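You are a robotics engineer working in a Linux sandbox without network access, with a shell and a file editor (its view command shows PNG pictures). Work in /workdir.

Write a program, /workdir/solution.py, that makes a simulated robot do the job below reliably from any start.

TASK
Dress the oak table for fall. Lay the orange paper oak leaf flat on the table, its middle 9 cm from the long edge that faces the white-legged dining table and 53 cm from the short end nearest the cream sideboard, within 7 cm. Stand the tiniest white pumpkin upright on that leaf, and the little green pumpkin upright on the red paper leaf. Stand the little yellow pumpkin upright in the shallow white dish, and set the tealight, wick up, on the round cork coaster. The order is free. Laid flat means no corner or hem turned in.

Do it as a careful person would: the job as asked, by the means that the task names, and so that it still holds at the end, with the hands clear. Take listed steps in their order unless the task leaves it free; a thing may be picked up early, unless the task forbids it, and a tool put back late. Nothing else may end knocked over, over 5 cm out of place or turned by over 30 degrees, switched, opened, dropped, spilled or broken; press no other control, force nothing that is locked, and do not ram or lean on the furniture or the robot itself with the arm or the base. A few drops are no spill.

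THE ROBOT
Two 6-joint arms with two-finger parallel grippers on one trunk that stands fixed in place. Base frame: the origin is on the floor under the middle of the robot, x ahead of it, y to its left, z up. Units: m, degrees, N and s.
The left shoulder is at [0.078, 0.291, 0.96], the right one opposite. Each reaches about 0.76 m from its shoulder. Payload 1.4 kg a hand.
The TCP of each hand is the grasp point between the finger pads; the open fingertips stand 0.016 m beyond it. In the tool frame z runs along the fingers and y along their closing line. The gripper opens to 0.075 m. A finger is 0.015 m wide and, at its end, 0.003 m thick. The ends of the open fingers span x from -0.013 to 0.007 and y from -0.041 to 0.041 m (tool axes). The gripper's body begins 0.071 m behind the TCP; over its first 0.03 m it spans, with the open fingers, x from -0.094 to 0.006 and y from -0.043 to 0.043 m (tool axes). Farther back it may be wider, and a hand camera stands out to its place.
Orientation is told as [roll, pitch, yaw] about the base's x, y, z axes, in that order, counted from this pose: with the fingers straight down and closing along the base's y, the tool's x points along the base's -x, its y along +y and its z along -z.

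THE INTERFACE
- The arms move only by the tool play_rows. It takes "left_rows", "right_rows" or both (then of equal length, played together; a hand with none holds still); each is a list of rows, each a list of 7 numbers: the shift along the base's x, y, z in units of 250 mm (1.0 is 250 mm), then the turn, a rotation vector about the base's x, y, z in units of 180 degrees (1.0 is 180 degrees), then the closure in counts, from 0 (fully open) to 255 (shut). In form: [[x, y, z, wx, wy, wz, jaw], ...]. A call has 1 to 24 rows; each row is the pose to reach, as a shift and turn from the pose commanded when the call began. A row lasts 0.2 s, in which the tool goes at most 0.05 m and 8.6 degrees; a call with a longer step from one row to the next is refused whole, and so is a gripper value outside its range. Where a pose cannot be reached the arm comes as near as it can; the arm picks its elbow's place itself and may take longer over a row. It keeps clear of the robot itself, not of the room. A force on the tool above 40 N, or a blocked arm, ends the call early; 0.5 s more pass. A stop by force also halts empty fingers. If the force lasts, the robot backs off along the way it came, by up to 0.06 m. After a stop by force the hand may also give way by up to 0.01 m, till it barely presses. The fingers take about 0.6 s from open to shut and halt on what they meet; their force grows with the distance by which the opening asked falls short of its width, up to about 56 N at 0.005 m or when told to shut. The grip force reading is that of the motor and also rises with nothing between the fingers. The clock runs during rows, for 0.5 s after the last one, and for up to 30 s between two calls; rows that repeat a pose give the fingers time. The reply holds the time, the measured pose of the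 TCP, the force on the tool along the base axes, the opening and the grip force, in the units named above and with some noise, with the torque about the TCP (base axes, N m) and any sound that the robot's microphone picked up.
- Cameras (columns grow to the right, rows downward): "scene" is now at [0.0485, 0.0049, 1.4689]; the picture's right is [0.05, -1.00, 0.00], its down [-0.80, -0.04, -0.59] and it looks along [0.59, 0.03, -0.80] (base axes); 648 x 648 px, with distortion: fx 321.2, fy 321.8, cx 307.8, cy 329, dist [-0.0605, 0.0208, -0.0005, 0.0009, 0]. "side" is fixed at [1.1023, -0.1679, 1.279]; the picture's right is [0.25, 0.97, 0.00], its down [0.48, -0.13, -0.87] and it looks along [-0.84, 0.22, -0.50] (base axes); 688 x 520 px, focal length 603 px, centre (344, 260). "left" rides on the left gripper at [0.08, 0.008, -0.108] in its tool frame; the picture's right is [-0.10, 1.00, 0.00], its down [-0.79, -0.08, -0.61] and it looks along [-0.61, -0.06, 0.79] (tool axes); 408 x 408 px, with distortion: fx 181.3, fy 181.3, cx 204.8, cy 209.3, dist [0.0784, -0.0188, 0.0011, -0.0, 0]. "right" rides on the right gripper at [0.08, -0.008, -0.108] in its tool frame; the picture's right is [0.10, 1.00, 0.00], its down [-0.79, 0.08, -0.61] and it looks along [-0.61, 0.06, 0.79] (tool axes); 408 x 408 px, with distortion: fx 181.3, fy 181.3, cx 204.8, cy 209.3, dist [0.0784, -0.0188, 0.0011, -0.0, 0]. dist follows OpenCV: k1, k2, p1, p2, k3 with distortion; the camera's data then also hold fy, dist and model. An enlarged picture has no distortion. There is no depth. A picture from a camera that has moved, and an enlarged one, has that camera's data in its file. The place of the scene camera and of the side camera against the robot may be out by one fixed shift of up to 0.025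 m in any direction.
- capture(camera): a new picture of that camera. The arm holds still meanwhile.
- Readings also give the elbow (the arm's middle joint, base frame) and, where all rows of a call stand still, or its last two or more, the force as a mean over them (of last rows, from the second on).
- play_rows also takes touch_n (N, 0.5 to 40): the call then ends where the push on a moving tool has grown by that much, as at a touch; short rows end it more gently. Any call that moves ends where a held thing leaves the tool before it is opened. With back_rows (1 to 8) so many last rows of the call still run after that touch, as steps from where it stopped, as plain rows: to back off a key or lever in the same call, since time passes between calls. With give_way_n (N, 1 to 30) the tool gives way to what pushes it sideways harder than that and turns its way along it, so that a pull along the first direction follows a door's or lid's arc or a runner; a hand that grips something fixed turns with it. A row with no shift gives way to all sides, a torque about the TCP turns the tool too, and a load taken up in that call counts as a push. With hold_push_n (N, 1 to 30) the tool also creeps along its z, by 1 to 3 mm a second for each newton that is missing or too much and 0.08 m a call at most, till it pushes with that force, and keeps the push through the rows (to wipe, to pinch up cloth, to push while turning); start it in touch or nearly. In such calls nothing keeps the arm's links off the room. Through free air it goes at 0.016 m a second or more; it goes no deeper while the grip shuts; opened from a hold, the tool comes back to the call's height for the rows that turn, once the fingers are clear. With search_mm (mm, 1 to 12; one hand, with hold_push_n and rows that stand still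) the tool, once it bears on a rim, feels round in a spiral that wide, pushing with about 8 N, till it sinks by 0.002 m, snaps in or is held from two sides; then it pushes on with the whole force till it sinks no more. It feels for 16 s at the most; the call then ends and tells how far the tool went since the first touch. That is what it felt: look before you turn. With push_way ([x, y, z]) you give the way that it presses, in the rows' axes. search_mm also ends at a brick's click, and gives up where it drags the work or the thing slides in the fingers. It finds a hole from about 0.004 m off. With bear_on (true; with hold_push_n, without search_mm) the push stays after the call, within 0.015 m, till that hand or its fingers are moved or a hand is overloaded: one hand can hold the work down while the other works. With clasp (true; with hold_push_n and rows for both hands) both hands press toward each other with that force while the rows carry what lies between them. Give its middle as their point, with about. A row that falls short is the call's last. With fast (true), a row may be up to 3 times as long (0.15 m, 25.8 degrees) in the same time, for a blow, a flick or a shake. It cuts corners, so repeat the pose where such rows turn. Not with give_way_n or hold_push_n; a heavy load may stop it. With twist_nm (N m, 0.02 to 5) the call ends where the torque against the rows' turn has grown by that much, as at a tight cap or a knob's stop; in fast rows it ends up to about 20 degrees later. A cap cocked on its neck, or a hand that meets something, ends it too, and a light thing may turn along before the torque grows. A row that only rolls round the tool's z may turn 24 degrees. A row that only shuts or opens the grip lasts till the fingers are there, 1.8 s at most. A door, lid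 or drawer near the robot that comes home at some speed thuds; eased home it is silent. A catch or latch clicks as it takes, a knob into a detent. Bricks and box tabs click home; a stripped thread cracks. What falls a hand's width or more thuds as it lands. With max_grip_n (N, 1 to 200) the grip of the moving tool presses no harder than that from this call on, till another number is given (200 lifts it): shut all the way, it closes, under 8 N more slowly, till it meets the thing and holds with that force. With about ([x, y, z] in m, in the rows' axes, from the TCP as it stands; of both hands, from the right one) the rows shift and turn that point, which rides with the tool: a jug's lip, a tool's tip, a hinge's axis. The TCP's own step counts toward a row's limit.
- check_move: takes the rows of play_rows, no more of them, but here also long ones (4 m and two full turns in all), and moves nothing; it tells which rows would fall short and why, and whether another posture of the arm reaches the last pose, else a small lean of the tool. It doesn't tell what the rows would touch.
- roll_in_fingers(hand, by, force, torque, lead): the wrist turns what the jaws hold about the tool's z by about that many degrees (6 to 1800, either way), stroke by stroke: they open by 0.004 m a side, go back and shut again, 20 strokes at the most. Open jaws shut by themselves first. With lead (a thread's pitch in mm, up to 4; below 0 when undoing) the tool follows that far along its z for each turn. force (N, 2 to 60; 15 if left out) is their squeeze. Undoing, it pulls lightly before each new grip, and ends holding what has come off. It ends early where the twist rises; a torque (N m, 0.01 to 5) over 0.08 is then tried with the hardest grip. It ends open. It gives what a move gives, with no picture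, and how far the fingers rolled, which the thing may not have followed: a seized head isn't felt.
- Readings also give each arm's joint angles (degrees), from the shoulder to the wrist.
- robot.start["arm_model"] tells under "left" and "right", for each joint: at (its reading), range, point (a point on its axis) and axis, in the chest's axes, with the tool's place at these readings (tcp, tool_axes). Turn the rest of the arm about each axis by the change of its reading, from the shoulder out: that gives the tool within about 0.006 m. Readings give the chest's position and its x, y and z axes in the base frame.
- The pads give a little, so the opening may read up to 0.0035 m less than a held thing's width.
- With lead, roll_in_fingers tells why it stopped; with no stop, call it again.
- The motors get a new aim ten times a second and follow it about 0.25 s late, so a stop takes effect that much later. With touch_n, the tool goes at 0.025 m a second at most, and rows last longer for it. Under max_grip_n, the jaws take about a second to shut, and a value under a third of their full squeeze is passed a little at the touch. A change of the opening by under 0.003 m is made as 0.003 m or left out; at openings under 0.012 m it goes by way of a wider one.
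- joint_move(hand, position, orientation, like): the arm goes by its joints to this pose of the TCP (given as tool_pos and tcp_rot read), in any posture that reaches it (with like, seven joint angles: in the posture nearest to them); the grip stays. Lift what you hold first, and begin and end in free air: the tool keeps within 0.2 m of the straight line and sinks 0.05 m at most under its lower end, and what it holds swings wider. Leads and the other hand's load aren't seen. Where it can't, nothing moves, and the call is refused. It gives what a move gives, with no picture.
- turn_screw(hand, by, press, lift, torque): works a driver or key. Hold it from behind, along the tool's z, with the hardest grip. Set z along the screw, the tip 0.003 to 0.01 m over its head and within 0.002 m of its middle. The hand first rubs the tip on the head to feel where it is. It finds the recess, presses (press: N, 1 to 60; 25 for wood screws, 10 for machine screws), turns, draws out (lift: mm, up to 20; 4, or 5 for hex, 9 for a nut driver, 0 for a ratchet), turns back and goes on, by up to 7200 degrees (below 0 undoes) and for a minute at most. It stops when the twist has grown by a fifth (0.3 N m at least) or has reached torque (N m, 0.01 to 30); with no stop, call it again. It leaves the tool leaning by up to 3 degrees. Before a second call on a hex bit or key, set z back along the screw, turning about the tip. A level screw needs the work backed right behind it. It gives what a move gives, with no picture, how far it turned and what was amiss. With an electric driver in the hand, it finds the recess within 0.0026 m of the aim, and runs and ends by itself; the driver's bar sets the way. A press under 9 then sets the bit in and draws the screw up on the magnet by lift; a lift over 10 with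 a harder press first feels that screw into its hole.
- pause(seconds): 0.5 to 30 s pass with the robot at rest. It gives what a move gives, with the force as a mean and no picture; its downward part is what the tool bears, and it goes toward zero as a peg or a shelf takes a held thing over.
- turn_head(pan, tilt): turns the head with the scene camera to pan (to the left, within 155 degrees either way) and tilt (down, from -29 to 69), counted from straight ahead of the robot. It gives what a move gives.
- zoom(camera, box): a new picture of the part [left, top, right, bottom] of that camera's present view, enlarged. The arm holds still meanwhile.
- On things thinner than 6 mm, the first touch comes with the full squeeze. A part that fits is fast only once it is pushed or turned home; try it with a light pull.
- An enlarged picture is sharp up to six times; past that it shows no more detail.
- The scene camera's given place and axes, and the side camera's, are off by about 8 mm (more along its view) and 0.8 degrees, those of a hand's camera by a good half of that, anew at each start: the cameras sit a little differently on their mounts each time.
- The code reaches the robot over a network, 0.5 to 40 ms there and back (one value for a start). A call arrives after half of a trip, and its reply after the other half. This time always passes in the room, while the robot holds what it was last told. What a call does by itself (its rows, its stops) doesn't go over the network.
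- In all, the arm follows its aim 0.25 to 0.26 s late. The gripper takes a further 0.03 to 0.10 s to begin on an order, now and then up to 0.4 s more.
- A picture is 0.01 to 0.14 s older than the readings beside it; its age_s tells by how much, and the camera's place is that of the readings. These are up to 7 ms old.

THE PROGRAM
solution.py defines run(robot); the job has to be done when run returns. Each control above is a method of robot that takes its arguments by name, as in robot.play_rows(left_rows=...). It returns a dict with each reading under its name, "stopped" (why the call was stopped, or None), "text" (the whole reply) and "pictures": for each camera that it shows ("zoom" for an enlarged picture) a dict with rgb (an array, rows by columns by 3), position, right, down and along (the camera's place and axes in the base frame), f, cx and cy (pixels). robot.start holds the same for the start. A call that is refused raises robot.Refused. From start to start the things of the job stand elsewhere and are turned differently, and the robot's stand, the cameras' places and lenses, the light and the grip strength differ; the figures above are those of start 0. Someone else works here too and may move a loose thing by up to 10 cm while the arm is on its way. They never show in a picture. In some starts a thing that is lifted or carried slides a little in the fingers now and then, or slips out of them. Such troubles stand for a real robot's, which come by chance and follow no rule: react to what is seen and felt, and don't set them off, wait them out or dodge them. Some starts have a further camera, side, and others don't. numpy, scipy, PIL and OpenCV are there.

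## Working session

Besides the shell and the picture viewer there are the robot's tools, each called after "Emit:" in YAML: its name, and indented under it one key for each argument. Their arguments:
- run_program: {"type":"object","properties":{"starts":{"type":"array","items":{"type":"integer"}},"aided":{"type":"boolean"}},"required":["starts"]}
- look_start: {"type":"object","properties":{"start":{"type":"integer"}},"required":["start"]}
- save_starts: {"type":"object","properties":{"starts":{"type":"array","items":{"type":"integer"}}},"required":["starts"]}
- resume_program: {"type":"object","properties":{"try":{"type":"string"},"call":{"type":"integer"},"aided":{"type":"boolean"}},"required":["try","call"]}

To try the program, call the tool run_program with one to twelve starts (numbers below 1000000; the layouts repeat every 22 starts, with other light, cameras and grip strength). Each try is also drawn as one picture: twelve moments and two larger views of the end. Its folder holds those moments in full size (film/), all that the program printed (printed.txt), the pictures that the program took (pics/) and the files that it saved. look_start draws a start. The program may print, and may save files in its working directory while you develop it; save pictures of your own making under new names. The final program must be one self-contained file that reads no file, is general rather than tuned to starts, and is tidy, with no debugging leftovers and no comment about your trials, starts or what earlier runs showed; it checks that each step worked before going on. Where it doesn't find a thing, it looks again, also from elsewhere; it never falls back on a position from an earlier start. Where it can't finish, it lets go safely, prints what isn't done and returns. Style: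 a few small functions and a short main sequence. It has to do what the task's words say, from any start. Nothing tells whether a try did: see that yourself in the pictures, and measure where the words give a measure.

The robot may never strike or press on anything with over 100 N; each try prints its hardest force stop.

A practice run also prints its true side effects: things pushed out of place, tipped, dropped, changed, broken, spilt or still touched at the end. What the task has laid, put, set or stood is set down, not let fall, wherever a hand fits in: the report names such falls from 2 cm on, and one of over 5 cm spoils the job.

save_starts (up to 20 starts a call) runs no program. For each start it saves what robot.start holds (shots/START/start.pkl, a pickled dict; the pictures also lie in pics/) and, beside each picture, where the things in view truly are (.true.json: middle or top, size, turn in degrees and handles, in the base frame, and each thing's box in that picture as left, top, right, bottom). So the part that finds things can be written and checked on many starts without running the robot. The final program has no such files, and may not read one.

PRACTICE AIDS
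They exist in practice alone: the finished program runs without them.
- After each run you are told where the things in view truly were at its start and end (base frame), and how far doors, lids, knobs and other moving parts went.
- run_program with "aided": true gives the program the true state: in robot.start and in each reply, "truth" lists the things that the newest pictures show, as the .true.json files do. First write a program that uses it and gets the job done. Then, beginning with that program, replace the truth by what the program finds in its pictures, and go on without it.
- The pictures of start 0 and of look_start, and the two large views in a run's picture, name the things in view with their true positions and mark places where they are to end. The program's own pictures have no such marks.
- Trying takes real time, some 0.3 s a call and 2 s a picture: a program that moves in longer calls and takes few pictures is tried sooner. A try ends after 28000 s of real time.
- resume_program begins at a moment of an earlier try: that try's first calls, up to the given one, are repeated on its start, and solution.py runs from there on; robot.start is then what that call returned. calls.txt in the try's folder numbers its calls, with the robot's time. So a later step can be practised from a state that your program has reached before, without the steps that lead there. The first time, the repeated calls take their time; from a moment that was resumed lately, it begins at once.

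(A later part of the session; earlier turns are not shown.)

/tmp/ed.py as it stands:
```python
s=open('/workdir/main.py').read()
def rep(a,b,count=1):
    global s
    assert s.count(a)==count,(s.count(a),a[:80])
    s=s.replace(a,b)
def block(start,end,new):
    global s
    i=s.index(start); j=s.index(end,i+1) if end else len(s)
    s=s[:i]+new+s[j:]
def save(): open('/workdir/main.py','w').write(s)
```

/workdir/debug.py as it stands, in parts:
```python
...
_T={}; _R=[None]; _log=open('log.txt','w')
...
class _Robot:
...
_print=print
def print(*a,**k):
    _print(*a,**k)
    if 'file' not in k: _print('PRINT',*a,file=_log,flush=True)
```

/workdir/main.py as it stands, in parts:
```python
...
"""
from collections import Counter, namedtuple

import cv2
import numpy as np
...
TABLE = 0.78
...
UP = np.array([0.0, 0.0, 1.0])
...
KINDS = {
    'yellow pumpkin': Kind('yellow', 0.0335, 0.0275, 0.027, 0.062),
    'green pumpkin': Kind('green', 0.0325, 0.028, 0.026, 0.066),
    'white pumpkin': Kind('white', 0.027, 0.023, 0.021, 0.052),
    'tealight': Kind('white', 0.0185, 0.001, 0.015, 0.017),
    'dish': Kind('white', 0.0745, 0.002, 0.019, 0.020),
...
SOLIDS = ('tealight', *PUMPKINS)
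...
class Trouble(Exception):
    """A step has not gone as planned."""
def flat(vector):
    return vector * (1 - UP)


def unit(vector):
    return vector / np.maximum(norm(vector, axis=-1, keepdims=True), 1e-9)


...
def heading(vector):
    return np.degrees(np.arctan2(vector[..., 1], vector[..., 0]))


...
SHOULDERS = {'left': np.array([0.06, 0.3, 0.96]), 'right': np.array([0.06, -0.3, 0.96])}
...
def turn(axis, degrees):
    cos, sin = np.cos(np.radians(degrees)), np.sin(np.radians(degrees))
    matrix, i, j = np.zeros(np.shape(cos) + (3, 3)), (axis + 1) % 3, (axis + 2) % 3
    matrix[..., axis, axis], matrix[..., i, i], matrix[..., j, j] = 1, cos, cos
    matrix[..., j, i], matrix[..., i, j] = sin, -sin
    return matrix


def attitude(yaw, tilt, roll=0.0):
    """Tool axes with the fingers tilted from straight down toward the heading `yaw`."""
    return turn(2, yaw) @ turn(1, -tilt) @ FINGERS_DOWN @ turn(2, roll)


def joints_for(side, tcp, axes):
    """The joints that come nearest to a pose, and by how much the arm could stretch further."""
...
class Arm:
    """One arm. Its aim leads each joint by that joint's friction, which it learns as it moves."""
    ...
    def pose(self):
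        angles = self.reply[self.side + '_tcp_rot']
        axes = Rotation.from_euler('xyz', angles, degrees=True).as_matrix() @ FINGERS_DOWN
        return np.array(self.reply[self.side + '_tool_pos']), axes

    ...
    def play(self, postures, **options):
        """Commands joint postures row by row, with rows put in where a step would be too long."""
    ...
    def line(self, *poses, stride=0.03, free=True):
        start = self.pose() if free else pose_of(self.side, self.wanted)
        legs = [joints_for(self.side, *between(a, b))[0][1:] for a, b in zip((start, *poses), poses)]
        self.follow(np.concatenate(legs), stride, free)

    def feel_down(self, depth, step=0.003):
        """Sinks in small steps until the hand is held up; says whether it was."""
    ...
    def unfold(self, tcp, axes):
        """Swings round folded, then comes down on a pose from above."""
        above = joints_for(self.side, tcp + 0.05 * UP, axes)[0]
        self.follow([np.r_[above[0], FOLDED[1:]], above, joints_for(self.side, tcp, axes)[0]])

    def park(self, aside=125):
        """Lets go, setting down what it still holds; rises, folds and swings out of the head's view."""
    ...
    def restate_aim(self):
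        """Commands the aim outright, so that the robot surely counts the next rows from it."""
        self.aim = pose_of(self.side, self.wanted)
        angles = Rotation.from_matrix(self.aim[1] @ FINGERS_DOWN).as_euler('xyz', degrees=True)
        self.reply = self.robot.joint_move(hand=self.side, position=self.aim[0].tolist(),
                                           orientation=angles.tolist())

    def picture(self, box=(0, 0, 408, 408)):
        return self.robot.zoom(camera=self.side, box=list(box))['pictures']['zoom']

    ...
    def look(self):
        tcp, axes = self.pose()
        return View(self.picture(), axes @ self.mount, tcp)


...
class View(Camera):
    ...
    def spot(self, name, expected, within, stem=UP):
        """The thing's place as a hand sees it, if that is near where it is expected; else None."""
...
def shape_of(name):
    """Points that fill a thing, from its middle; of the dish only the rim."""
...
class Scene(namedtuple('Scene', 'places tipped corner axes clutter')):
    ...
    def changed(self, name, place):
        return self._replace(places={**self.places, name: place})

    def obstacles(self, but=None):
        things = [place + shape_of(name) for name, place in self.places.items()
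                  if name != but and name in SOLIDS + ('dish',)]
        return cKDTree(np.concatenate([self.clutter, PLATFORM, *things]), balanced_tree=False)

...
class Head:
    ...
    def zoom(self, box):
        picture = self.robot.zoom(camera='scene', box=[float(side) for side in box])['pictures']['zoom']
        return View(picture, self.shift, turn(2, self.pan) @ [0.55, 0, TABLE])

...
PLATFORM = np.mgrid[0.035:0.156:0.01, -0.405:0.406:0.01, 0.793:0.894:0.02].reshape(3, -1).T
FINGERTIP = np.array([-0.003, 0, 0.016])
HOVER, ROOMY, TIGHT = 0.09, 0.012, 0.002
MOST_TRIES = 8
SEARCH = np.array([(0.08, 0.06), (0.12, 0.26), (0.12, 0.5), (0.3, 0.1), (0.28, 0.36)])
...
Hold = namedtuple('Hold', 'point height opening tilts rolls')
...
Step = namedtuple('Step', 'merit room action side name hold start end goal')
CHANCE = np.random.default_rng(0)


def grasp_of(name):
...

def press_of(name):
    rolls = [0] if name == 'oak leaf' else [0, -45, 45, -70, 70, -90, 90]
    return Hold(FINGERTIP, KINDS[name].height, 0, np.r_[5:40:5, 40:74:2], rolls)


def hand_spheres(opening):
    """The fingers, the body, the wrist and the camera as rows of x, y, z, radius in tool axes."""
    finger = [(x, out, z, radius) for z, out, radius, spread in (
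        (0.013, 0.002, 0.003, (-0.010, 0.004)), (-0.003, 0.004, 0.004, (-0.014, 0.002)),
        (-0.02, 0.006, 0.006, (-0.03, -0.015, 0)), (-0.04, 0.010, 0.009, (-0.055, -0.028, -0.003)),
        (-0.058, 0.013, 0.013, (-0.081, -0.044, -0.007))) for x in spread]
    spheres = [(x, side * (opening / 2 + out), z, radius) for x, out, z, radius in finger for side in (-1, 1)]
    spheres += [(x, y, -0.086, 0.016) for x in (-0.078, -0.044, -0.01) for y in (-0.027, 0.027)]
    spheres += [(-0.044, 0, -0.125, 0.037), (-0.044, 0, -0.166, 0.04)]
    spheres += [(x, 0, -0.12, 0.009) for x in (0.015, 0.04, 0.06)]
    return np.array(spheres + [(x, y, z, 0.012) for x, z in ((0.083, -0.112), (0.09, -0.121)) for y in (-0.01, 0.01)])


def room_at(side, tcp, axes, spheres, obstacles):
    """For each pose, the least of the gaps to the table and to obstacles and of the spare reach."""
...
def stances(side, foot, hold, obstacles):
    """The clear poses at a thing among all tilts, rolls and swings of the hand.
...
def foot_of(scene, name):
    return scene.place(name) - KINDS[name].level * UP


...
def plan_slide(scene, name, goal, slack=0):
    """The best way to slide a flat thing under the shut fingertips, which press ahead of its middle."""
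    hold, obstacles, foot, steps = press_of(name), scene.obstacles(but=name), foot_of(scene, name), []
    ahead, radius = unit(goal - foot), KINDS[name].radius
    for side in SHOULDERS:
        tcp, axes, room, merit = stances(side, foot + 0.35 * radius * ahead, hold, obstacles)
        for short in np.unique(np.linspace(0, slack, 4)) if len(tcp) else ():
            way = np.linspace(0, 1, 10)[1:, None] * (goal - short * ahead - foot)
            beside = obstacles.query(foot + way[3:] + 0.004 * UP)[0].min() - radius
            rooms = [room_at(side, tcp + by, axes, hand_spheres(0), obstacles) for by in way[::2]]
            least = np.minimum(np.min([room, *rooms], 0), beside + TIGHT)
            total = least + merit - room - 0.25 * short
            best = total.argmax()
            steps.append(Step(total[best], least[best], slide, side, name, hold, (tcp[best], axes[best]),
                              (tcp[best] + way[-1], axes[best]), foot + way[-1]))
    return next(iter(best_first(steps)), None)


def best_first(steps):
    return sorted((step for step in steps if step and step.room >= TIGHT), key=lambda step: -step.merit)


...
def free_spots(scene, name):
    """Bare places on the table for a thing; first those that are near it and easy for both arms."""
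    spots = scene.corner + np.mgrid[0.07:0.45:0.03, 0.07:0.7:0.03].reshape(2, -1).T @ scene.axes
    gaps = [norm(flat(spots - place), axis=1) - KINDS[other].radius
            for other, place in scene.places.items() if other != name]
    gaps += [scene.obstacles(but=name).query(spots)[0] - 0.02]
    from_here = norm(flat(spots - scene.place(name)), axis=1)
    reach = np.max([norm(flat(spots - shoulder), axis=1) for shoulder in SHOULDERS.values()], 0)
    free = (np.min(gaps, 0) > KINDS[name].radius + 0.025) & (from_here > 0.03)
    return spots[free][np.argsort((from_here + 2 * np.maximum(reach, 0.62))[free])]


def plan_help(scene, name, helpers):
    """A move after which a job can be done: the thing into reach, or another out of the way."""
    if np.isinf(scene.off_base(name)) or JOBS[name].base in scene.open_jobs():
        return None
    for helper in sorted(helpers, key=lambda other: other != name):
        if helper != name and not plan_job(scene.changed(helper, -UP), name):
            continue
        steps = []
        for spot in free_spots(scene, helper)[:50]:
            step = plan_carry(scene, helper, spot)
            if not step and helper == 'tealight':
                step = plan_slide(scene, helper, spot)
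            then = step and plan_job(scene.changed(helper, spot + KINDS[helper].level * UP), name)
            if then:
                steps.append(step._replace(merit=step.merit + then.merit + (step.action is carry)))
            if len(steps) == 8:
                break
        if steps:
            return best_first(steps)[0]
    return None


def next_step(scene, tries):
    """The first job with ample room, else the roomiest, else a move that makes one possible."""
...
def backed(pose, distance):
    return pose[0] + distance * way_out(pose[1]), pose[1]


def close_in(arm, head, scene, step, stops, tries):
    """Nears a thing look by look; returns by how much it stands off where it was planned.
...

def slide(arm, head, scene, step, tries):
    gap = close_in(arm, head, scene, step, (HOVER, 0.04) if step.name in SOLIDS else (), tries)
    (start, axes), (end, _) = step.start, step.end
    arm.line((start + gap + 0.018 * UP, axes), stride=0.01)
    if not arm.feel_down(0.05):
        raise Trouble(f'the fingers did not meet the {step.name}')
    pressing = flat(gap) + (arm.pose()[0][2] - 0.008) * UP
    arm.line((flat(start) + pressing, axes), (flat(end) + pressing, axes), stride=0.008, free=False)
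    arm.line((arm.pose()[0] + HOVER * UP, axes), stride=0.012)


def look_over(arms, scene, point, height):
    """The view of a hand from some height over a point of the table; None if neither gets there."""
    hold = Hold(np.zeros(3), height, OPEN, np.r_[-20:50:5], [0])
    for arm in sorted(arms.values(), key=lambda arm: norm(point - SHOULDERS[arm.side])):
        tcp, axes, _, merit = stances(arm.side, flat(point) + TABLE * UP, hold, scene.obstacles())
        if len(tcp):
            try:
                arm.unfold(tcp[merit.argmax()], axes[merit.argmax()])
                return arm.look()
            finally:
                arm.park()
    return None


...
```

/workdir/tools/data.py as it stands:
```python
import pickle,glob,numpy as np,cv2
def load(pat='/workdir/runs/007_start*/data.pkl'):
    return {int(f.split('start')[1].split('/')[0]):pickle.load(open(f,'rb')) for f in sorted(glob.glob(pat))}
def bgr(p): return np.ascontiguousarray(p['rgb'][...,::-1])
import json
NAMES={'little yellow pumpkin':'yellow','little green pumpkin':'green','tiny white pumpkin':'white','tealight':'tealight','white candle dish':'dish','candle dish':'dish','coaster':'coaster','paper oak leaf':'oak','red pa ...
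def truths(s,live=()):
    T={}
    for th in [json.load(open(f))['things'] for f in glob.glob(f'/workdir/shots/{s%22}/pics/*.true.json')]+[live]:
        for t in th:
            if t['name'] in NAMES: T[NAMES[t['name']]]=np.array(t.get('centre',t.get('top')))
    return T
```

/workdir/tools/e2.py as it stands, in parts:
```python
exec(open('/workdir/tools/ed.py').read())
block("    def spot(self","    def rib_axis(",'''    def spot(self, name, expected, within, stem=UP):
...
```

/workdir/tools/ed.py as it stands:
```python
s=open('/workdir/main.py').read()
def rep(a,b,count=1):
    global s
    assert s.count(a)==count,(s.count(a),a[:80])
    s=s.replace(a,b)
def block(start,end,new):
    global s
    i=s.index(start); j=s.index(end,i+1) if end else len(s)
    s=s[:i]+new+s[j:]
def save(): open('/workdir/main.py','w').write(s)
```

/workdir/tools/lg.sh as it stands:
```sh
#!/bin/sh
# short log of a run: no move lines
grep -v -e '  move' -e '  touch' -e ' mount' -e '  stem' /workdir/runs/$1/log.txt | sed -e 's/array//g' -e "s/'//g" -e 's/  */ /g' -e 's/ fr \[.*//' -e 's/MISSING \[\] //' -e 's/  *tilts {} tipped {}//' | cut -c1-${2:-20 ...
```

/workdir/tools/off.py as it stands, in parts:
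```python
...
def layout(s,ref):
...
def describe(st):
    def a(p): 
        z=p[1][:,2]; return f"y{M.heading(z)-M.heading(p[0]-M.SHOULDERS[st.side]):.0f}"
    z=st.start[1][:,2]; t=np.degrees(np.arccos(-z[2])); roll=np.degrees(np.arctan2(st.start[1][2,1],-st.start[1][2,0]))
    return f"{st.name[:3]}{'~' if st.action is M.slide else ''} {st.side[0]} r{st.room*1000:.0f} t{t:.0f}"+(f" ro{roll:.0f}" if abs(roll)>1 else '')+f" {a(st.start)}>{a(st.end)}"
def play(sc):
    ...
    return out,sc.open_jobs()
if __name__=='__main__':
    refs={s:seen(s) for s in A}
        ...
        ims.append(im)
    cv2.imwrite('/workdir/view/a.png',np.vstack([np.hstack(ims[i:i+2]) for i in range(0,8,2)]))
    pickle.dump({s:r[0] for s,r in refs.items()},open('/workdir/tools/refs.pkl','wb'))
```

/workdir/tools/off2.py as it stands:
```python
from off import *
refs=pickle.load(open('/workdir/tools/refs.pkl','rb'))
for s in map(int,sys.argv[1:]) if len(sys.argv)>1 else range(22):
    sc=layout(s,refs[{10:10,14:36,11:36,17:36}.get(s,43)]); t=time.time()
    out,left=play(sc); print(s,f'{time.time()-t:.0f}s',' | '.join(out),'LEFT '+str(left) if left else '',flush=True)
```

```bash
cd /workdir; cp main.py old4.py; cat > /tmp/e.py <<'EOF'
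exec(open('/workdir/tools/ed.py').read())
rep("from collections import Counter, namedtuple\n","from collections import Counter, namedtuple\nfrom itertools import product\n")
rep('''    def obstacles(self, but=None):
        things = [place + shape_of(name) for name, place in self.places.items()
                  if name != but and name in SOLIDS + ('dish',)]
''','''    def obstacles(self, but=None, also=None):
        things = [place + shape_of(name) for name, place in self.places.items()
                  if name != but and name in (*SOLIDS, 'dish', also)]
''')
block('def press_of(name):','def hand_spheres','''def sweep_of(name, past):
    """The shut fingers lie on their side next to the thing, their tip so far past its middle."""
    kind = KINDS[name]
    return Hold(np.array([kind.radius + 0.014, 0, 0.016 - past]), 0.6 * kind.level, 0, np.r_[46:70:2], [-90, 90])


''')
rep("FINGERTIP = np.array([-0.003, 0, 0.016])\n","")
rep("CHANCE = np.random.default_rng(0)\n","CHANCE = np.random.default_rng(0)\nPRESS = Hold(np.array([-0.003, 0, 0.016]), 0, 0, np.r_[5:40:5, 40:74:2], [0])\n")
rep('''    """The best way to slide a flat thing under the shut fingertips, which press ahead of its middle."""
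    hold, obstacles, foot, steps = press_of(name), scene.obstacles(but=name), foot_of(scene, name), []
''','''    """The best way to slide a leaf under the shut fingertips, which press ahead of its middle."""
    hold, obstacles, foot, steps = PRESS, scene.obstacles(but=name), foot_of(scene, name), []
''')
rep('''def best_first(steps):''','''def reach_to(places):
    return [norm(flat(places - shoulder), axis=-1) for shoulder in SHOULDERS.values()]


def gaps_to_things(scene, name, places):
    return np.min([norm(flat(places - place), axis=-1) - KINDS[other].radius - KINDS[name].radius
                   for other, place in scene.places.items() if other != name], 0, initial=1)


def plan_sweep(scene, name):
    """The best way to push a far thing nearer with the straight edge of the fingers, along an arc."""
    obstacles, foot, steps = scene.obstacles(but=name, also='coaster'), foot_of(scene, name), []
    for side, past in product(SHOULDERS, np.linspace(SWEEP_PAST, -0.004, 3)):
        hold = sweep_of(name, past)
        tcp, axes, room, merit = stances(side, foot, hold, obstacles)
        merit = merit - room + 2 * past
        for length in np.arange(0.025, 0.11, 0.015) if len(tcp) else ():
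            curve = turn(2, 37 * length * np.cross(unit(foot - SHOULDERS[side]), axes[..., 0])[:, 2])
            way = length * (curve @ axes)[..., 0]
            ends, goals = (tcp + way, curve @ curve @ axes), foot + way - 0.007 * unit(way)
            room = np.min([room, room_at(side, *ends, hand_spheres(0), obstacles),
                           obstacles.query(goals + hold.height * UP)[0] - KINDS[name].radius], 0)
            gain = min(reach_to(foot)) - np.maximum(np.min(reach_to(goals), 0), 0.665)
            total = merit + room + gain - 0.05 * length + np.minimum(gaps_to_things(scene, name, goals), 0)
            best = np.argmax(np.where(room >= TIGHT, total, -1))
            if gain[best] > 0.01:
                steps.append(Step(total[best], room[best], sweep, side, name, hold, (tcp[best], axes[best]),
                                  (ends[0][best], ends[1][best]), goals[best]))
    return next(iter(best_first(steps)), None)


def best_first(steps):''')
rep("HOVER, ROOMY, TIGHT = 0.09, 0.012, 0.002\n","HOVER, ROOMY, TIGHT, SWEEP_PAST = 0.09, 0.012, 0.002, 0.012\n")
block("    gaps = [norm(flat(spots - place), axis=1) - KINDS[other].radius","\n\ndef plan_help",'''    gaps = np.minimum(gaps_to_things(scene, name, spots),
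                      scene.obstacles(but=name).query(spots)[0] - KINDS[name].radius - 0.02)
    from_here, reach = norm(flat(spots - scene.place(name)), axis=1), np.max(reach_to(spots), 0)
    free = (gaps > 0.025) & (from_here > 0.03)
    return spots[free][np.argsort((from_here + 2 * np.maximum(reach, 0.62))[free])]
''')
rep('''            if not step and helper == 'tealight':
                step = plan_slide(scene, helper, spot)
''','')
rep("step.merit + then.merit + (step.action is carry))","step.merit + then.merit)")
rep('''            return best_first(steps)[0]
    return None
''','''            return best_first(steps)[0]
    return plan_sweep(scene, name) if name in SOLIDS else None
''')
block("def slide(arm, head","def look_over",'''def slide(arm, head, scene, step, tries):
    close_in(arm, head, scene, step, (), tries)
    (start, axes), (end, _) = step.start, step.end
    arm.line((start + 0.018 * UP, axes), stride=0.01)
    if not arm.feel_down(0.05):
        raise Trouble(f'the fingers did not meet the {step.name}')
    pressing = (arm.pose()[0][2] - 0.008) * UP
    arm.line((flat(start) + pressing, axes), (flat(end) + pressing, axes), stride=0.008, free=False)
    arm.line((arm.pose()[0] + HOVER * UP, axes), stride=0.012)


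def sweep(arm, head, scene, step, tries):
    gap = close_in(arm, head, scene, step, (HOVER, 0.04, 0.025), tries)
    further = SWEEP_PAST - (0.016 - step.hold.point[2])
    start, end = ((tcp + gap + further * flat(axes[:, 2]), axes) for tcp, axes in (step.start, step.end))
    arm.line(start, end, stride=0.006, free=False)
    arm.line(backed(arm.pose(), HOVER), stride=0.012)


''')
save()
EOF
python3 /tmp/e.py && cat > tools/off3.py <<'EOF'
"""offline: things moved at random by up to 10 cm"""
from off import *
refs=pickle.load(open('/workdir/tools/refs.pkl','rb'))
import multiprocessing as mp
def one(k):
    rng=np.random.default_rng(k); s=k%22
    sc=layout(s,refs[{10:10,14:36,11:36,17:36}.get(s,43)])
    for _ in range(200):
        n=rng.choice(M.SOLIDS); p=sc.place(n)+M.turn(2,rng.uniform(0,360))@[rng.uniform(.05,.1),0,0]
        uv=(p-sc.corner)@sc.axes.T
        if uv.min()>.05 and M.gaps_to_things(sc,n,p)>0 and sc.obstacles(but=n).query(p)[0]>M.KINDS[n].radius and min(M.reach_to(p))>FAR: break
    else: return None
    t=time.time(); sc=sc.changed(n,p); out,left=play(sc)
    return f"{k} s{s} {n[:3]} reach {min(M.reach_to(p)):.3f} {time.time()-t:.0f}s "+' | '.join(o for o in out if o[:3]==n[:3])+(' LEFT '+str(left) if left else '')
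FAR=float(sys.argv[1])
with mp.Pool() as P:
    for r in P.imap(one,range(int(sys.argv[2]),int(sys.argv[3]))):
        if r: print(r,flush=True)
EOF
sed -i "s/{'~' if st.action is M.slide else ''}/{'~' if st.action is M.slide else '>' if st.action is M.sweep else ''}/" tools/off.py; nproc; cd tools; export OMP_NUM_THREADS=1; time python3 off2.py 10; time timeout 550 python3 off3.py .70 0 44
```

```text
2
10 12s gre l r24 t20 y0>y0 | yel l r16 t20 y61>y-10 | oak~ r r6 t48 y0>y-13 o12 | whi r r24 t35 y-0>y0 LEFT ['tealight']
0 s0 gre reach 0.718 13s gre l r6 t58 ro30 y-0>y-0
2 s2 tea reach 0.740 12s  LEFT ['tealight']
3 s3 tea reach 0.745 9s  LEFT ['tealight']
4 s4 gre reach 0.713 13s gre l r7 t56 ro30 y-10>y-0
6 s6 gre reach 0.709 15s gre l r11 t56 ro30 y-10>y10
7 s7 tea reach 0.710 13s tea> r r4 t54 ro90 y13>y12 o72 | tea r r8 t50 y-0>y0
9 s9 gre reach 0.714 14s gre l r7 t56 ro-30 y10>y-10
10 s10 tea reach 0.709 14s tea> r r7 t64 ro90 y23>y23 o258 | tea r r4 t50 y0>y-0 o234 | tea l r24 t40 y30>y0
12 s12 gre reach 0.713 14s gre l r8 t56 ro-30 y10>y-10
14 s14 tea reach 0.706 14s tea r r3 t52 y0>y-10
15 s15 gre reach 0.785 7s  LEFT ['green pumpkin']
18 s18 tea reach 0.729 14s tea> r r3 t62 ro-90 y-13>y-12 o207 LEFT ['tealight']
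20 s20 gre reach 0.755 11s  LEFT ['green pumpkin']
22 s0 tea reach 0.727 11s  LEFT ['tealight']
24 s2 tea reach 0.731 12s  LEFT ['tealight']
25 s3 tea reach 0.729 14s tea> r r4 t60 ro-90 y-13>y-12 o179 LEFT ['tealight']
26 s4 gre reach 0.762 11s  LEFT ['green pumpkin']
28 s6 gre reach 0.714 15s gre l r6 t56 ro30 y-10>y-0
29 s7 tea reach 0.735 13s  LEFT ['tealight']
31 s9 gre reach 0.740 12s gre> l r4 t68 ro-90 y-14>y-13 o214 | gre l r2 t58 ro30 y-10>y-10
32 s10 tea reach 0.716 12s tea> l r6 t60 ro-90 y-13>y-12 o198 | tea l r3 t52 y0>y-10
34 s12 tea reach 0.711 13s tea> l r3 t52 ro-90 y-3>y-2 o135 | tea r r3 t52 y-10>y0 o28
36 s14 tea reach 0.715 15s  LEFT ['tealight']
37 s15 gre reach 0.802 7s  LEFT ['green pumpkin']
40 s18 tea reach 0.730 14s tea> r r4 t58 ro90 y-8>y-8 o76 | tea> r r2 t62 ro90 y-8>y-8 o110 | tea l r16 t46 y-0>y0
42 s20 gre reach 0.794 11s  LEFT ['green pumpkin']
real	0m13.019s
user	0m12.059s
sys	0m0.483s

real	2m51.699s
user	5m32.345s
sys	0m2.551s
```

```bash
cd /workdir/tools; export OMP_NUM_THREADS=1; cat > off4.py <<'EOF'
from off import *
import cv2
refs=pickle.load(open('/workdir/tools/refs.pkl','rb'))
def make(k,FAR=.70):
    rng=np.random.default_rng(k); s=k%22
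    sc=layout(s,refs[{10:10,14:36,11:36,17:36}.get(s,43)])
    for _ in range(200):
        n=rng.choice(M.SOLIDS); p=sc.place(n)+M.turn(2,rng.uniform(0,360))@[rng.uniform(.05,.1),0,0]
        uv=(p-sc.corner)@sc.axes.T
        if uv.min()>.05 and M.gaps_to_things(sc,n,p)>0 and sc.obstacles(but=n).query(p)[0]>M.KINDS[n].radius and min(M.reach_to(p))>FAR: break
    return sc.changed(n,p),n
def draw(sc,label):
    im=np.zeros((400,400,3),np.uint8); px=lambda p:(int(200-p[1]*500),int(470-p[0]*500))
    for p in sc.clutter: cv2.circle(im,px(p),2,(80,int((p[2]-.78)*1200),255),-1)
    for n,p in sc.places.items(): cv2.circle(im,px(p),int(M.KINDS[n].radius*500),(0,255,0),1); cv2.putText(im,n[:3],px(p),0,.4,(255,255,255))
    for S in M.SHOULDERS.values(): cv2.circle(im,px(S),int(.696*500),(255,100,0),1)
    cv2.putText(im,label,(5,15),0,.5,(255,255,255)); return im
if __name__=='__main__':
    ims=[]
    for k in map(int,sys.argv[1:]):
        sc,n=make(k)
        for _ in range(10):
            st=M.next_step(sc,M.Counter())
            if st is None: break
            sc=sc.changed(st.name,st.goal+M.KINDS[st.name].level*M.UP)
        ims.append(draw(sc,str(k)))
        far=M.cKDTree([[9,9,9]])
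        print(k,n,np.round(M.reach_to(sc.place(n)),3),[(side[0],past,len(M.stances(side,M.foot_of(sc,n),M.sweep_of(n,past),sc.obstacles(but=n,also='coaster')).tcp),len(M.stances(side,M.foot_of(sc,n),M.sweep_of(n,past),far).tcp)) for side in M.SHOULDERS for past in (.012,-.004)])
    ims+=[ims[0]*0]*(-len(ims)%4)
    cv2.imwrite('/workdir/view/a.png',np.vstack([np.hstack(ims[i:i+4]) for i in range(0,len(ims),4)]))
EOF
python3 off4.py 36 22 29 2 18 25 24 20
```

```text
36 tealight [0.942 0.715] [('l', 0.012, 0, 0), ('l', -0.004, 0, 0), ('r', 0.012, 42, 96), ('r', -0.004, 50, 120)]
22 tealight [0.791 0.727] [('l', 0.012, 0, 0), ('l', -0.004, 0, 0), ('r', 0.012, 39, 80), ('r', -0.004, 66, 106)]
29 tealight [0.856 0.735] [('l', 0.012, 0, 0), ('l', -0.004, 0, 0), ('r', 0.012, 32, 64), ('r', -0.004, 52, 98)]
2 tealight [0.845 0.74 ] [('l', 0.012, 0, 0), ('l', -0.004, 0, 0), ('r', 0.012, 23, 54), ('r', -0.004, 31, 88)]
18 tealight [0.852 0.715] [('l', 0.012, 0, 0), ('l', -0.004, 0, 0), ('r', 0.012, 39, 96), ('r', -0.004, 48, 120)]
25 tealight [0.814 0.718] [('l', 0.012, 0, 0), ('l', -0.004, 0, 0), ('r', 0.012, 15, 94), ('r', -0.004, 24, 116)]
24 tealight [0.812 0.731] [('l', 0.012, 0, 0), ('l', -0.004, 0, 0), ('r', 0.012, 32, 72), ('r', -0.004, 46, 102)]
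20 green pumpkin [0.755 0.865] [('l', 0.012, 44, 44), ('l', -0.004, 68, 68), ('r', 0.012, 0, 0), ('r', -0.004, 0, 0)]
```

View /workdir/view/a.png

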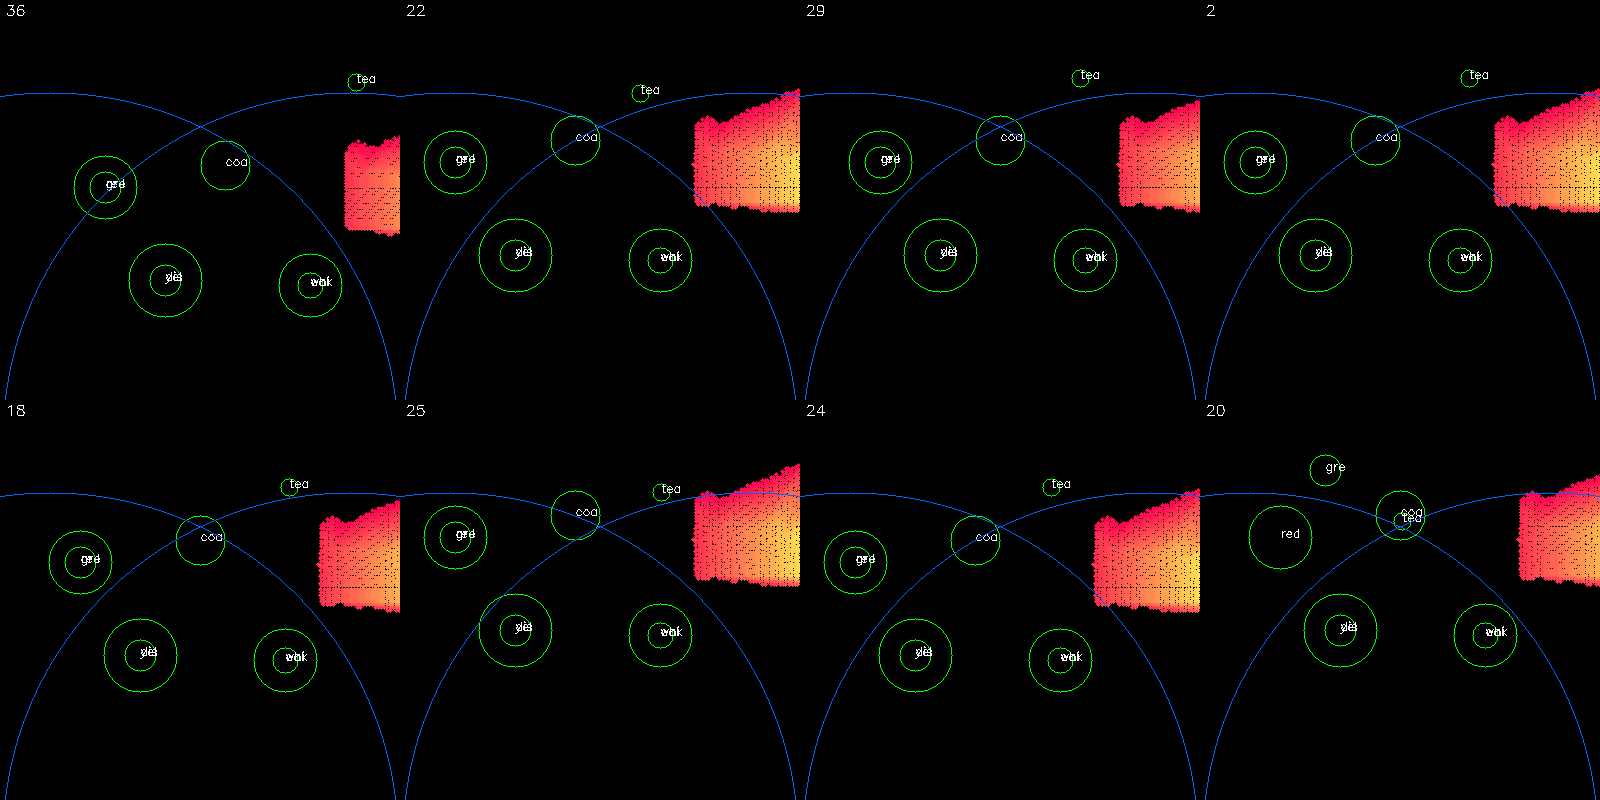

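```bash
cd /workdir; tools/lg.sh 016_start7 170 | grep -e STEP -e survey -e Trouble | head -20; ls runs/017_start9 runs/019_start0 | head -20; cat runs/017_start9/printed.txt runs/019_start0/printed.txt | cut -c1-200
```

```text
[32 33s] survey shift [ 0. 0. -13.4] yel[6. 5.] gre[6. 8.] dis[8. 8.] coa[ 6. 10.] oak[10. 11.] red[6. 6.] whi[8. 8.] tea[ 7. 12.] off {tea: 178, gre: 119, oak: 179, whi:
[45 55s] survey shift [-11.7 -6.8 -13.4] yel[-6. -2.] gre[-6. 2.] tea[-5. 5.] dis[-4. 1.] coa[-6. 3.] oak[-2. 4.] whi[-4. 1.] red[-6. -1.] off {tea: 178, gre: 119, oak: 1
[45 55s] STEP carry tealight right room 18 tilt 46 roll 0 from [ 672.5 -171.9 795.9] to [654.3 3.2 786. ]
PRINT Trouble: the tealight is not where it was thought to be
[61 81s] survey shift [-11.7 -6.8 -13.4] yel[-6. -2.] gre[-6. 2.] tea[-6. 6.] dis[-4. 1.] coa[-6. 3.] oak[-2. 4.] red[-6. -1.] whi[-4. 1.] off {tea: 221, gre: 119, oak: 1
[61 81s] STEP carry green pumpkin left room 24 tilt 35 roll 0 from [637.1 125.6 807.1] to [609.3 239.2 780. ]
[95 126s] survey shift [ -5.5 -11.2 -13.4] yel[ 0. -6.] gre[ 1. -3.] dis[ 2. -4.] coa[ 0. -1.] oak[ 4. -0.] whi[ 3. -3.] tea[1. 1.] red[-7. -7.] off {tea: 221, gre: 14, o
[95 126s] STEP slide oak leaf right room 24 tilt 20 roll 0 from [ 419.3 -325.8 794. ] to [ 422.3 -170.3 780. ]
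[118 162s] survey shift [ -5.5 -11.2 -13.4] yel[ 0. -6.] gre[ 1. -4.] dis[ 2. -4.] coa[ 1. -1.] oak[ 4. -3.] whi[ 3. -3.] tea[0. 1.] red[-6. -7.] off {tea: 221, gre: 13, 
[118 162s] STEP carry white pumpkin right room 24 tilt 20 roll 0 from [460.7 -43.9 802.3] to [ 433.2 -184.2 780. ]
[153 215s] survey shift [-15.1 -0.7 -13.4] yel[-10. 4.] gre[-9. 7.] dis[-7. 7.] coa[-9. 9.] oak[-7. 7.] whi[-6. 9.] tea[-9. 12.] red[-16. 3.] off {tea: 221, gre: 14, oak:
[153 215s] STEP carry yellow pumpkin left room 16 tilt 20 roll 0 from [419.5 307. 811.5] to [423. 126.8 786. ]
[185 262s] survey shift [-11.2 -8.9 -13.4] yel[-4. -1.] gre[-5. -1.] tea[-5. 3.] dis[-3. -1.] coa[-5. 1.] oak[-4. -2.] whi[-2. 0.] red[-12. -5.] off {tea: 221, gre: 13, o
[185 262s] STEP slide tealight right room 23 tilt 54 roll 45 from [ 744. -185.6 804.9] to [577. -68.8 780. ]
[215 311s] survey shift [ -8.7 -6.2 -13.4] yel[-1. 1.] gre[-2. 2.] dis[-1. 1.] coa[-3. 4.] oak[-1. 1.] tea[-2. 6.] whi[0. 3.] red[-10. -2.] off {tea: 223, gre: 14, oak: 1
[215 311s] STEP slide tealight right room 19 tilt 54 roll 45 from [ 748.7 -183.8 804.7] to [579.3 -96.1 780. ]
[243 357s] survey shift [ -9. -8.9 -13.4] yel[-1. -1.] gre[-3. -1.] tea[-3. 3.] dis[-1. -1.] coa[-3. 1.] oak[-1. -2.] whi[0. 0.] red[-18. -3.] off {tea: 225, gre: 22, oak
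[243 357s] STEP slide tealight right room 18 tilt 56 roll 45 from [ 752. -186.6 804.3] to [519.3 -68.5 780. ]
[273 408s] survey shift [ -6.6 -10.2 -13.4] yel[ 1. -3.] gre[-0. -2.] tea[1. 2.] dis[ 1. -3.] coa[-1. -0.] oak[ 1. -3.] whi[ 2. -1.] red[-8. -6.] off {tea: 225, gre: 14, 
[273 408s] STEP slide tealight right room 18 tilt 56 roll 45 from [ 754.5 -187.7 804.2] to [521.7 -69.8 780. ]
runs/017_start9:
calls.txt
film
film.png
log.txt
pics
printed.txt
solution.py

runs/019_start0:
calls.txt
data.pkl
film
film.png
log.txt
pics
printed.txt
solution.py
TEST 50 0 -6 8 contact dz 3.4 after -8.7 moved at press [0. 0.] drag [0. 0. 0.] 0 end [0. 0. 0.]
TEST 50 0 8 8 contact dz 1.6 after -2.9 moved at press [0. 0.] drag [0. 0. 0.] 0 end [0. 0. 0.]
TEST 62 -90 -6 8 contact dz -9.0 after -22.5 moved at press [0. 0.] drag [-2. -1.  0.] 0 end [-2. -1.  0.]
TEST 62 -90 8 8 contact dz -7.9 after -7.8 moved at press [0. 0.] drag [-6. -2.  0.] 0 end [-6. -2.  0.]
TEST 62 -90 8 16 contact dz -8.4 after -8.8 moved at press [2. 0.] drag [-5. -1.  1.] 0 end [-5. -1.  0.]
TEST 60 -90 24 8 contact dz -9.3 after -7.3 moved at press [1. 0.] drag [-16.  -4.  -1.] 0 end [-16.  -4.  -1.]
TEST 62 -90 14 8 contact dz -8.0 after -7.6 moved at press [1. 0.] drag [-6. -2.  0.] 0 end [-6. -2.  0.]
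```

```bash
cd /workdir; sed -n 170,186p runs/016_start7/calls.txt | tr '\n' ';'; cat > exp_drag.py <<'EOF'



def run(robot):
    robot=_R[0]=_Robot(robot)
    arms={s:Arm(robot,s) for s in SHOULDERS}; robot.turn_head(pan=0,tilt=54); robot.zoom(camera='scene',box=[0,0,648,648])
    side='right'; arm=arms[side]; arm.restate_aim(); arm.opening=0; S=SHOULDERS[side]; first=True; gap=np.zeros(3)
    for tilt,roll,over,press in TESTS:
        T=_T['tealight'][0].copy(); T[2]=TABLE+.015; out=unit(flat(T-S))
        axes=attitude(heading(out),tilt,roll)
        pose=lambda up=0: (T+gap+out*(.0185+over)+(.002+up)*UP-axes@[-.003,np.sign(roll)*-.003*0,.016],axes)
        if first: arm.unfold(*backed(pose(),HOVER)); first=False
        for back in (HOVER,.05,.03):
            arm.line(backed(pose(),back),stride=.015); seen=arm.look().spot('tealight',T+gap,.05)
            if seen is not None: gap=seen-T
        spare=joints_for(side,*pose())[1]
        arm.line(pose(.012),stride=.008); arm.line(pose(-press),stride=.006,free=False); arm.picture()
        t0=_T['tealight'][0].copy(); p0=arm.pose()[0]; rec=[]
        for pull in (.01,.02,.03,.04):
            arm.line((pose(-press)[0]-pull*out,axes),stride=.004,free=False); arm.picture(); d=_T['tealight'][0]-t0; f=arm.pose()[0]-p0
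            rec.append(f'{-f@out*1000:.0f}/{-d@out*1000:.0f}/z{f[2]*1000:.0f}')
        arm.line((arm.pose()[0]+.05*UP,axes),stride=.012); arm.picture()
        _print('TEST',tilt,roll,over,press,f'D {norm(flat(T-S)):.3f} spare {spare*1000:.0f} gap',gap*1000,f'z over plan {(p0-pose()[0])[2]*1000:.1f} out {(p0-pose()[0])@out*1000:.1f}','at press',(t0-T)[:2]*1000,*rec,'end',(_T['tealight'][0]-t0)*1000)
    arm.park(); robot.zoom(camera='scene',box=[0,0,648,648])
TESTS=[(63,-90,.012,.006),(62,-90,.012,.012),(60,-90,.022,.006),(54,-90,.012,.008),(54,-90,.022,.008)]
EOF
cat main.py debug.py exp_drag.py > solution.py
```

```text
170 244.5 s play_rows;171 245.2 s play_rows;172 245.9 s play_rows;173 246.6 s play_rows;174 247.6 s play_rows;175 249.7 s play_rows;176 255.0 s play_rows;177 258.1 s play_rows;178 258.8 s joint_move;179 259.9 s turn_head;180 259.9 s zoom;181 261.8 s turn_head;182 261.8 s zoom;183 261.9 s zoom;184 262.3 s zoom;185 262.6 s zoom;186 271.6 s play_rows;
```

Emit:
resume_program:
  try: "016_start7"
  call: 178
  aided: true

```text
start 7: the program ran to its end; ended at 347 s after 108 calls; force stops 0; side effects: none; picture: runs/021_start7/film.png
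truly, at the start (base frame, m): paper oak leaf middle [0.424, -0.349, 0.78], its own corners [[0.509, -0.393, 0.78], [0.404, -0.283, 0.78], [0.36, -0.351, 0.78], [0.448, -0.411, 0.78]], 100% lying open; table edge near the pumpkin candle top [0.42, -0.17, 0.78], turned 180.0 degrees; tiny white pumpkin middle [0.46, -0.039, 0.806], turned 38.0 degrees; tealight middle [0.686, -0.178, 0.788], turned -148.0 degrees; coaster top [0.66, 0.0, 0.786], turned 180.0 degrees; little green pumpkin middle [0.646, 0.123, 0.813], turned -65.0 degrees; red paper leaf middle [0.615, 0.24, 0.78], its own corners [[0.708, 0.26, 0.78], [0.556, 0.275, 0.78], [0.568, 0.196, 0.78], [0.672, 0.206, 0.78]], 100% lying open; little yellow pumpkin middle [0.432, 0.303, 0.811], turned -161.0 degrees; candle dish top [0.43, 0.12, 0.786], turned 180.0 degrees; white candle dish middle [0.43, 0.12, 0.79], turned 180.0 degrees; brown carved bookend middle [0.604, -0.378, 0.878], turned 180.0 degrees; coaster middle [0.66, 0.0, 0.783], turned 180.0 degrees; blue pumpkin lid middle [0.395, -0.53, 0.822], turned 144.0 degrees
truly, at the end (base frame, m): paper oak leaf middle [0.43, -0.181, 0.78], its own corners [[0.514, -0.226, 0.78], [0.411, -0.116, 0.78], [0.366, -0.182, 0.78], [0.453, -0.244, 0.78]], 100% lying open; table edge near the pumpkin candle top [0.42, -0.17, 0.78], turned 180.0 degrees; tiny white pumpkin middle [0.433, -0.173, 0.806], turned 25.0 degrees; tealight middle [0.635, -0.22, 0.788], turned -142.0 degrees; coaster top [0.66, 0.0, 0.786], turned 180.0 degrees; little green pumpkin middle [0.622, 0.234, 0.813], turned -55.0 degrees; red paper leaf middle [0.616, 0.24, 0.78], its own corners [[0.709, 0.259, 0.78], [0.557, 0.275, 0.78], [0.569, 0.196, 0.78], [0.672, 0.206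, 0.78]], 100% lying open; little yellow pumpkin middle [0.429, 0.116, 0.817], turned 172.0 degrees; candle dish top [0.43, 0.12, 0.786], turned 180.0 degrees
truly, parts that move: lighter trigger slides from 0 (shut) to 9 (open) mm: -0 at the start, -0 to -0 on the way, -0 at the end
TEST 63 -90 0.012 0.006 D 0.717 spare 18 gap [-6.4 -2.  11. ] z over plan -1.5 out 1.1 at press [0. 0.] 9/7/z1 18/15/z1 28/22/z1 39/31/z2 end [-30.  -7.   0.]
TEST 62 -90 0.012 0.012 D 0.686 spare 46 gap [-6.1 -0.5  9.9] z over plan -2.7 out 3.8 at press [3. 1.] 10/10/z2 19/18/z2 29/27/z2 39/36/z2 end [-36.  -8.  -4.]
TEST 60 -90 0.022 0.006 D 0.652 spare 64 gap [-5.   1.2  8.8] z over plan -5.1 out 0.6 at press [0. 0.] 9/5/z2 19/12/z3 29/18/z4 38/24/z5 end [-24.  -5.   0.]
TEST 54 -90 0.012 0.008 D 0.628 spare 87 gap [-6.6 -1.8 11. ] z over plan -4.9 out 1.2 at press [0. 0.] 8/6/z2 18/12/z3 27/20/z4 37/24/z3 end [-23.  -6.   0.]
TEST 54 -90 0.022 0.008 D 0.604 spare 98 gap [-5.8  4.3  8.2] z over plan -7.0 out 0.9 at press [0. 1.] 9/6/z1 18/11/z3 27/17/z4 37/24/z6 end [-24.  -1.   0.]
```

```bash
cd /workdir
cat > exp_drag.py <<'EOF'



def run(robot):
    robot=_R[0]=_Robot(robot)
    arms={s:Arm(robot,s) for s in SHOULDERS}; robot.turn_head(pan=15,tilt=54); robot.zoom(camera='scene',box=[0,0,648,648])
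    side='right'; arm=arms[side]; arm.restate_aim(); arm.opening=0; S=SHOULDERS[side]; first=True; gap=np.array([-.008,.005,.02])
    for tilt,roll,swing,press,stride in TESTS:
        T=_T['tealight'][0].copy(); T[2]=TABLE+.015
        axes=attitude(heading(T-S)+swing,tilt,roll); out=unit(flat(axes[:,2]))
        def best():
            for over in np.arange(.03,-.03,-.001):
                if joints_for(side,T+gap+out*over+(.002-press)*UP-axes@[-.003,0,.016],axes)[1]>0: break
            return over
        pose=lambda up=0: (T+gap+out*best()+(.002+up)*UP-axes@[-.003,0,.016],axes)
        if first: arm.unfold(*backed(pose(),HOVER))
        for back in (HOVER,.05,.03)[0 if first else 2:]:
            arm.line(backed(pose(),back),stride=.015); seen=arm.look().spot('tealight',T+gap,.05)
            if seen is not None: gap=seen-T
        first=False
        arm.line(pose(.012),stride=.008); arm.line(pose(-press),stride=.006,free=False); arm.picture()
        t0=_T['tealight'][0].copy(); p0=arm.pose()[0]; rec=[]
        for pull in (.012,.024,.036):
            arm.line((pose(-press)[0]-pull*out,axes),stride=stride,free=False); arm.picture(); d=_T['tealight'][0]-t0; f=arm.pose()[0]-p0
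            rec.append(f'{-f@out*1000:.0f}/{-d@out*1000:.0f}/z{f[2]*1000:.0f}')
        arm.line((arm.pose()[0]+.03*UP,axes),stride=.012)
        _print('T',tilt,press,stride,f'D {norm(flat(T-S)):.3f} over {best()*1000:.0f} gap',(gap*1000).round(),f'z {(p0-pose()[0])[2]*1000:.0f} out {(p0-pose()[0])@out*1000:.0f}','press',(t0-T)[:2]*1000,*rec)
    arm.park(); robot.zoom(camera='scene',box=[0,0,648,648])
TESTS=[(66,90,-5,.008,.004),(68,90,-5,.008,.002),(68,90,-5,.012,.004),(66,90,-5,.008,.002),(66,90,-5,.008,.004),(66,90,-5,.005,.004),(66,90,-5,.008,.004),(64,90,-5,.008,.004)]
EOF
cat main.py debug.py exp_drag.py > solution.py
```

```text
(no output)
```

Emit:
resume_program:
  try: "016_start10"
  call: 180
  aided: true

```text
start 10: the program ran to its end; ended at 382 s after 113 calls; force stops 0; side effects: none; picture: runs/022_start10/film.png
truly, at the start (base frame, m): paper oak leaf middle [0.759, -0.229, 0.78], its own corners [[0.849, -0.201, 0.78], [0.698, -0.197, 0.78], [0.715, -0.276, 0.78], [0.819, -0.256, 0.78]], 100% lying open; table edge near the pumpkin candle top [0.629, -0.106, 0.78], turned -135.0 degrees; tiny white pumpkin middle [0.606, -0.025, 0.806], turned 36.0 degrees; tealight middle [0.774, -0.011, 0.788], turned -38.0 degrees; coaster top [0.679, 0.184, 0.786], turned -135.0 degrees; little green pumpkin middle [0.563, 0.16, 0.813], turned 131.0 degrees; red paper leaf middle [0.477, 0.322, 0.78], its own corners [[0.529, 0.402, 0.78], [0.411, 0.305, 0.78], [0.476, 0.257, 0.78], [0.541, 0.338, 0.78]], 100% lying open; little yellow pumpkin middle [0.335, 0.238, 0.811], turned 122.0 degrees; candle dish top [0.431, 0.106, 0.786], turned -135.0 degrees; white candle dish middle [0.431, 0.106, 0.79], turned -135.0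 degrees; coaster middle [0.679, 0.184, 0.783], turned -135.0 degrees
truly, at the end (base frame, m): paper oak leaf middle [0.643, -0.125, 0.78], its own corners [[0.733, -0.093, 0.78], [0.582, -0.096, 0.78], [0.602, -0.174, 0.78], [0.705, -0.15, 0.78]], 100% lying open; table edge near the pumpkin candle top [0.629, -0.106, 0.78], turned -135.0 degrees; tiny white pumpkin middle [0.631, -0.13, 0.806], turned 21.0 degrees; tealight middle [0.749, -0.02, 0.788], turned -38.0 degrees; coaster top [0.679, 0.184, 0.786], turned -135.0 degrees; little green pumpkin middle [0.481, 0.322, 0.813], turned 156.0 degrees; red paper leaf middle [0.478, 0.322, 0.78], its own corners [[0.529, 0.402, 0.78], [0.411, 0.305, 0.78], [0.476, 0.257, 0.78], [0.541, 0.338, 0.78]], 100% lying open; little yellow pumpkin middle [0.431, 0.105, 0.817], turned 177.0 degrees; candle dish top [0.431, 0.106, 0.786], turned -135.0 degrees
T 66 0.008 0.004 D 0.770 over 3 gap [-9.  8. 24.] z -4 out 2 press [0. 0.] 13/0/z1 26/0/z-7 38/0/z-6
T 68 0.008 0.002 D 0.770 over 8 gap [-10.   5.  24.] z -6 out -0 press [0. 0.] 11/1/z2 22/2/z3 36/2/z-4
T 68 0.012 0.004 D 0.768 over 8 gap [-10.   4.  21.] z -2 out 3 press [0. 0.] 14/0/z-6 25/3/z2 40/5/z-8
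T 66 0.008 0.002 D 0.763 over 11 gap [-9.  4. 19.] z -1 out 3 press [0. 0.] 12/0/z2 23/2/z2 40/2/z-10
T 66 0.008 0.004 D 0.761 over 13 gap [-9.  4. 19.] z -1 out 2 press [0. 0.] 12/0/z2 23/2/z2 38/5/z-7
T 66 0.005 0.004 D 0.756 over 17 gap [-8.  4. 18.] z 1 out 3 press [0. 0.] 13/0/z2 25/1/z2 39/3/z-2
T 66 0.008 0.004 D 0.753 over 24 gap [-13.   5.  24.] z -4 out 3 press [0. 0.] 13/0/z4 26/1/z1 37/4/z0
T 64 0.008 0.004 D 0.749 over 24 gap [-13.   8.  22.] z -3 out 3 press [0. 0.] 13/0/z2 25/3/z2 37/5/z2
```

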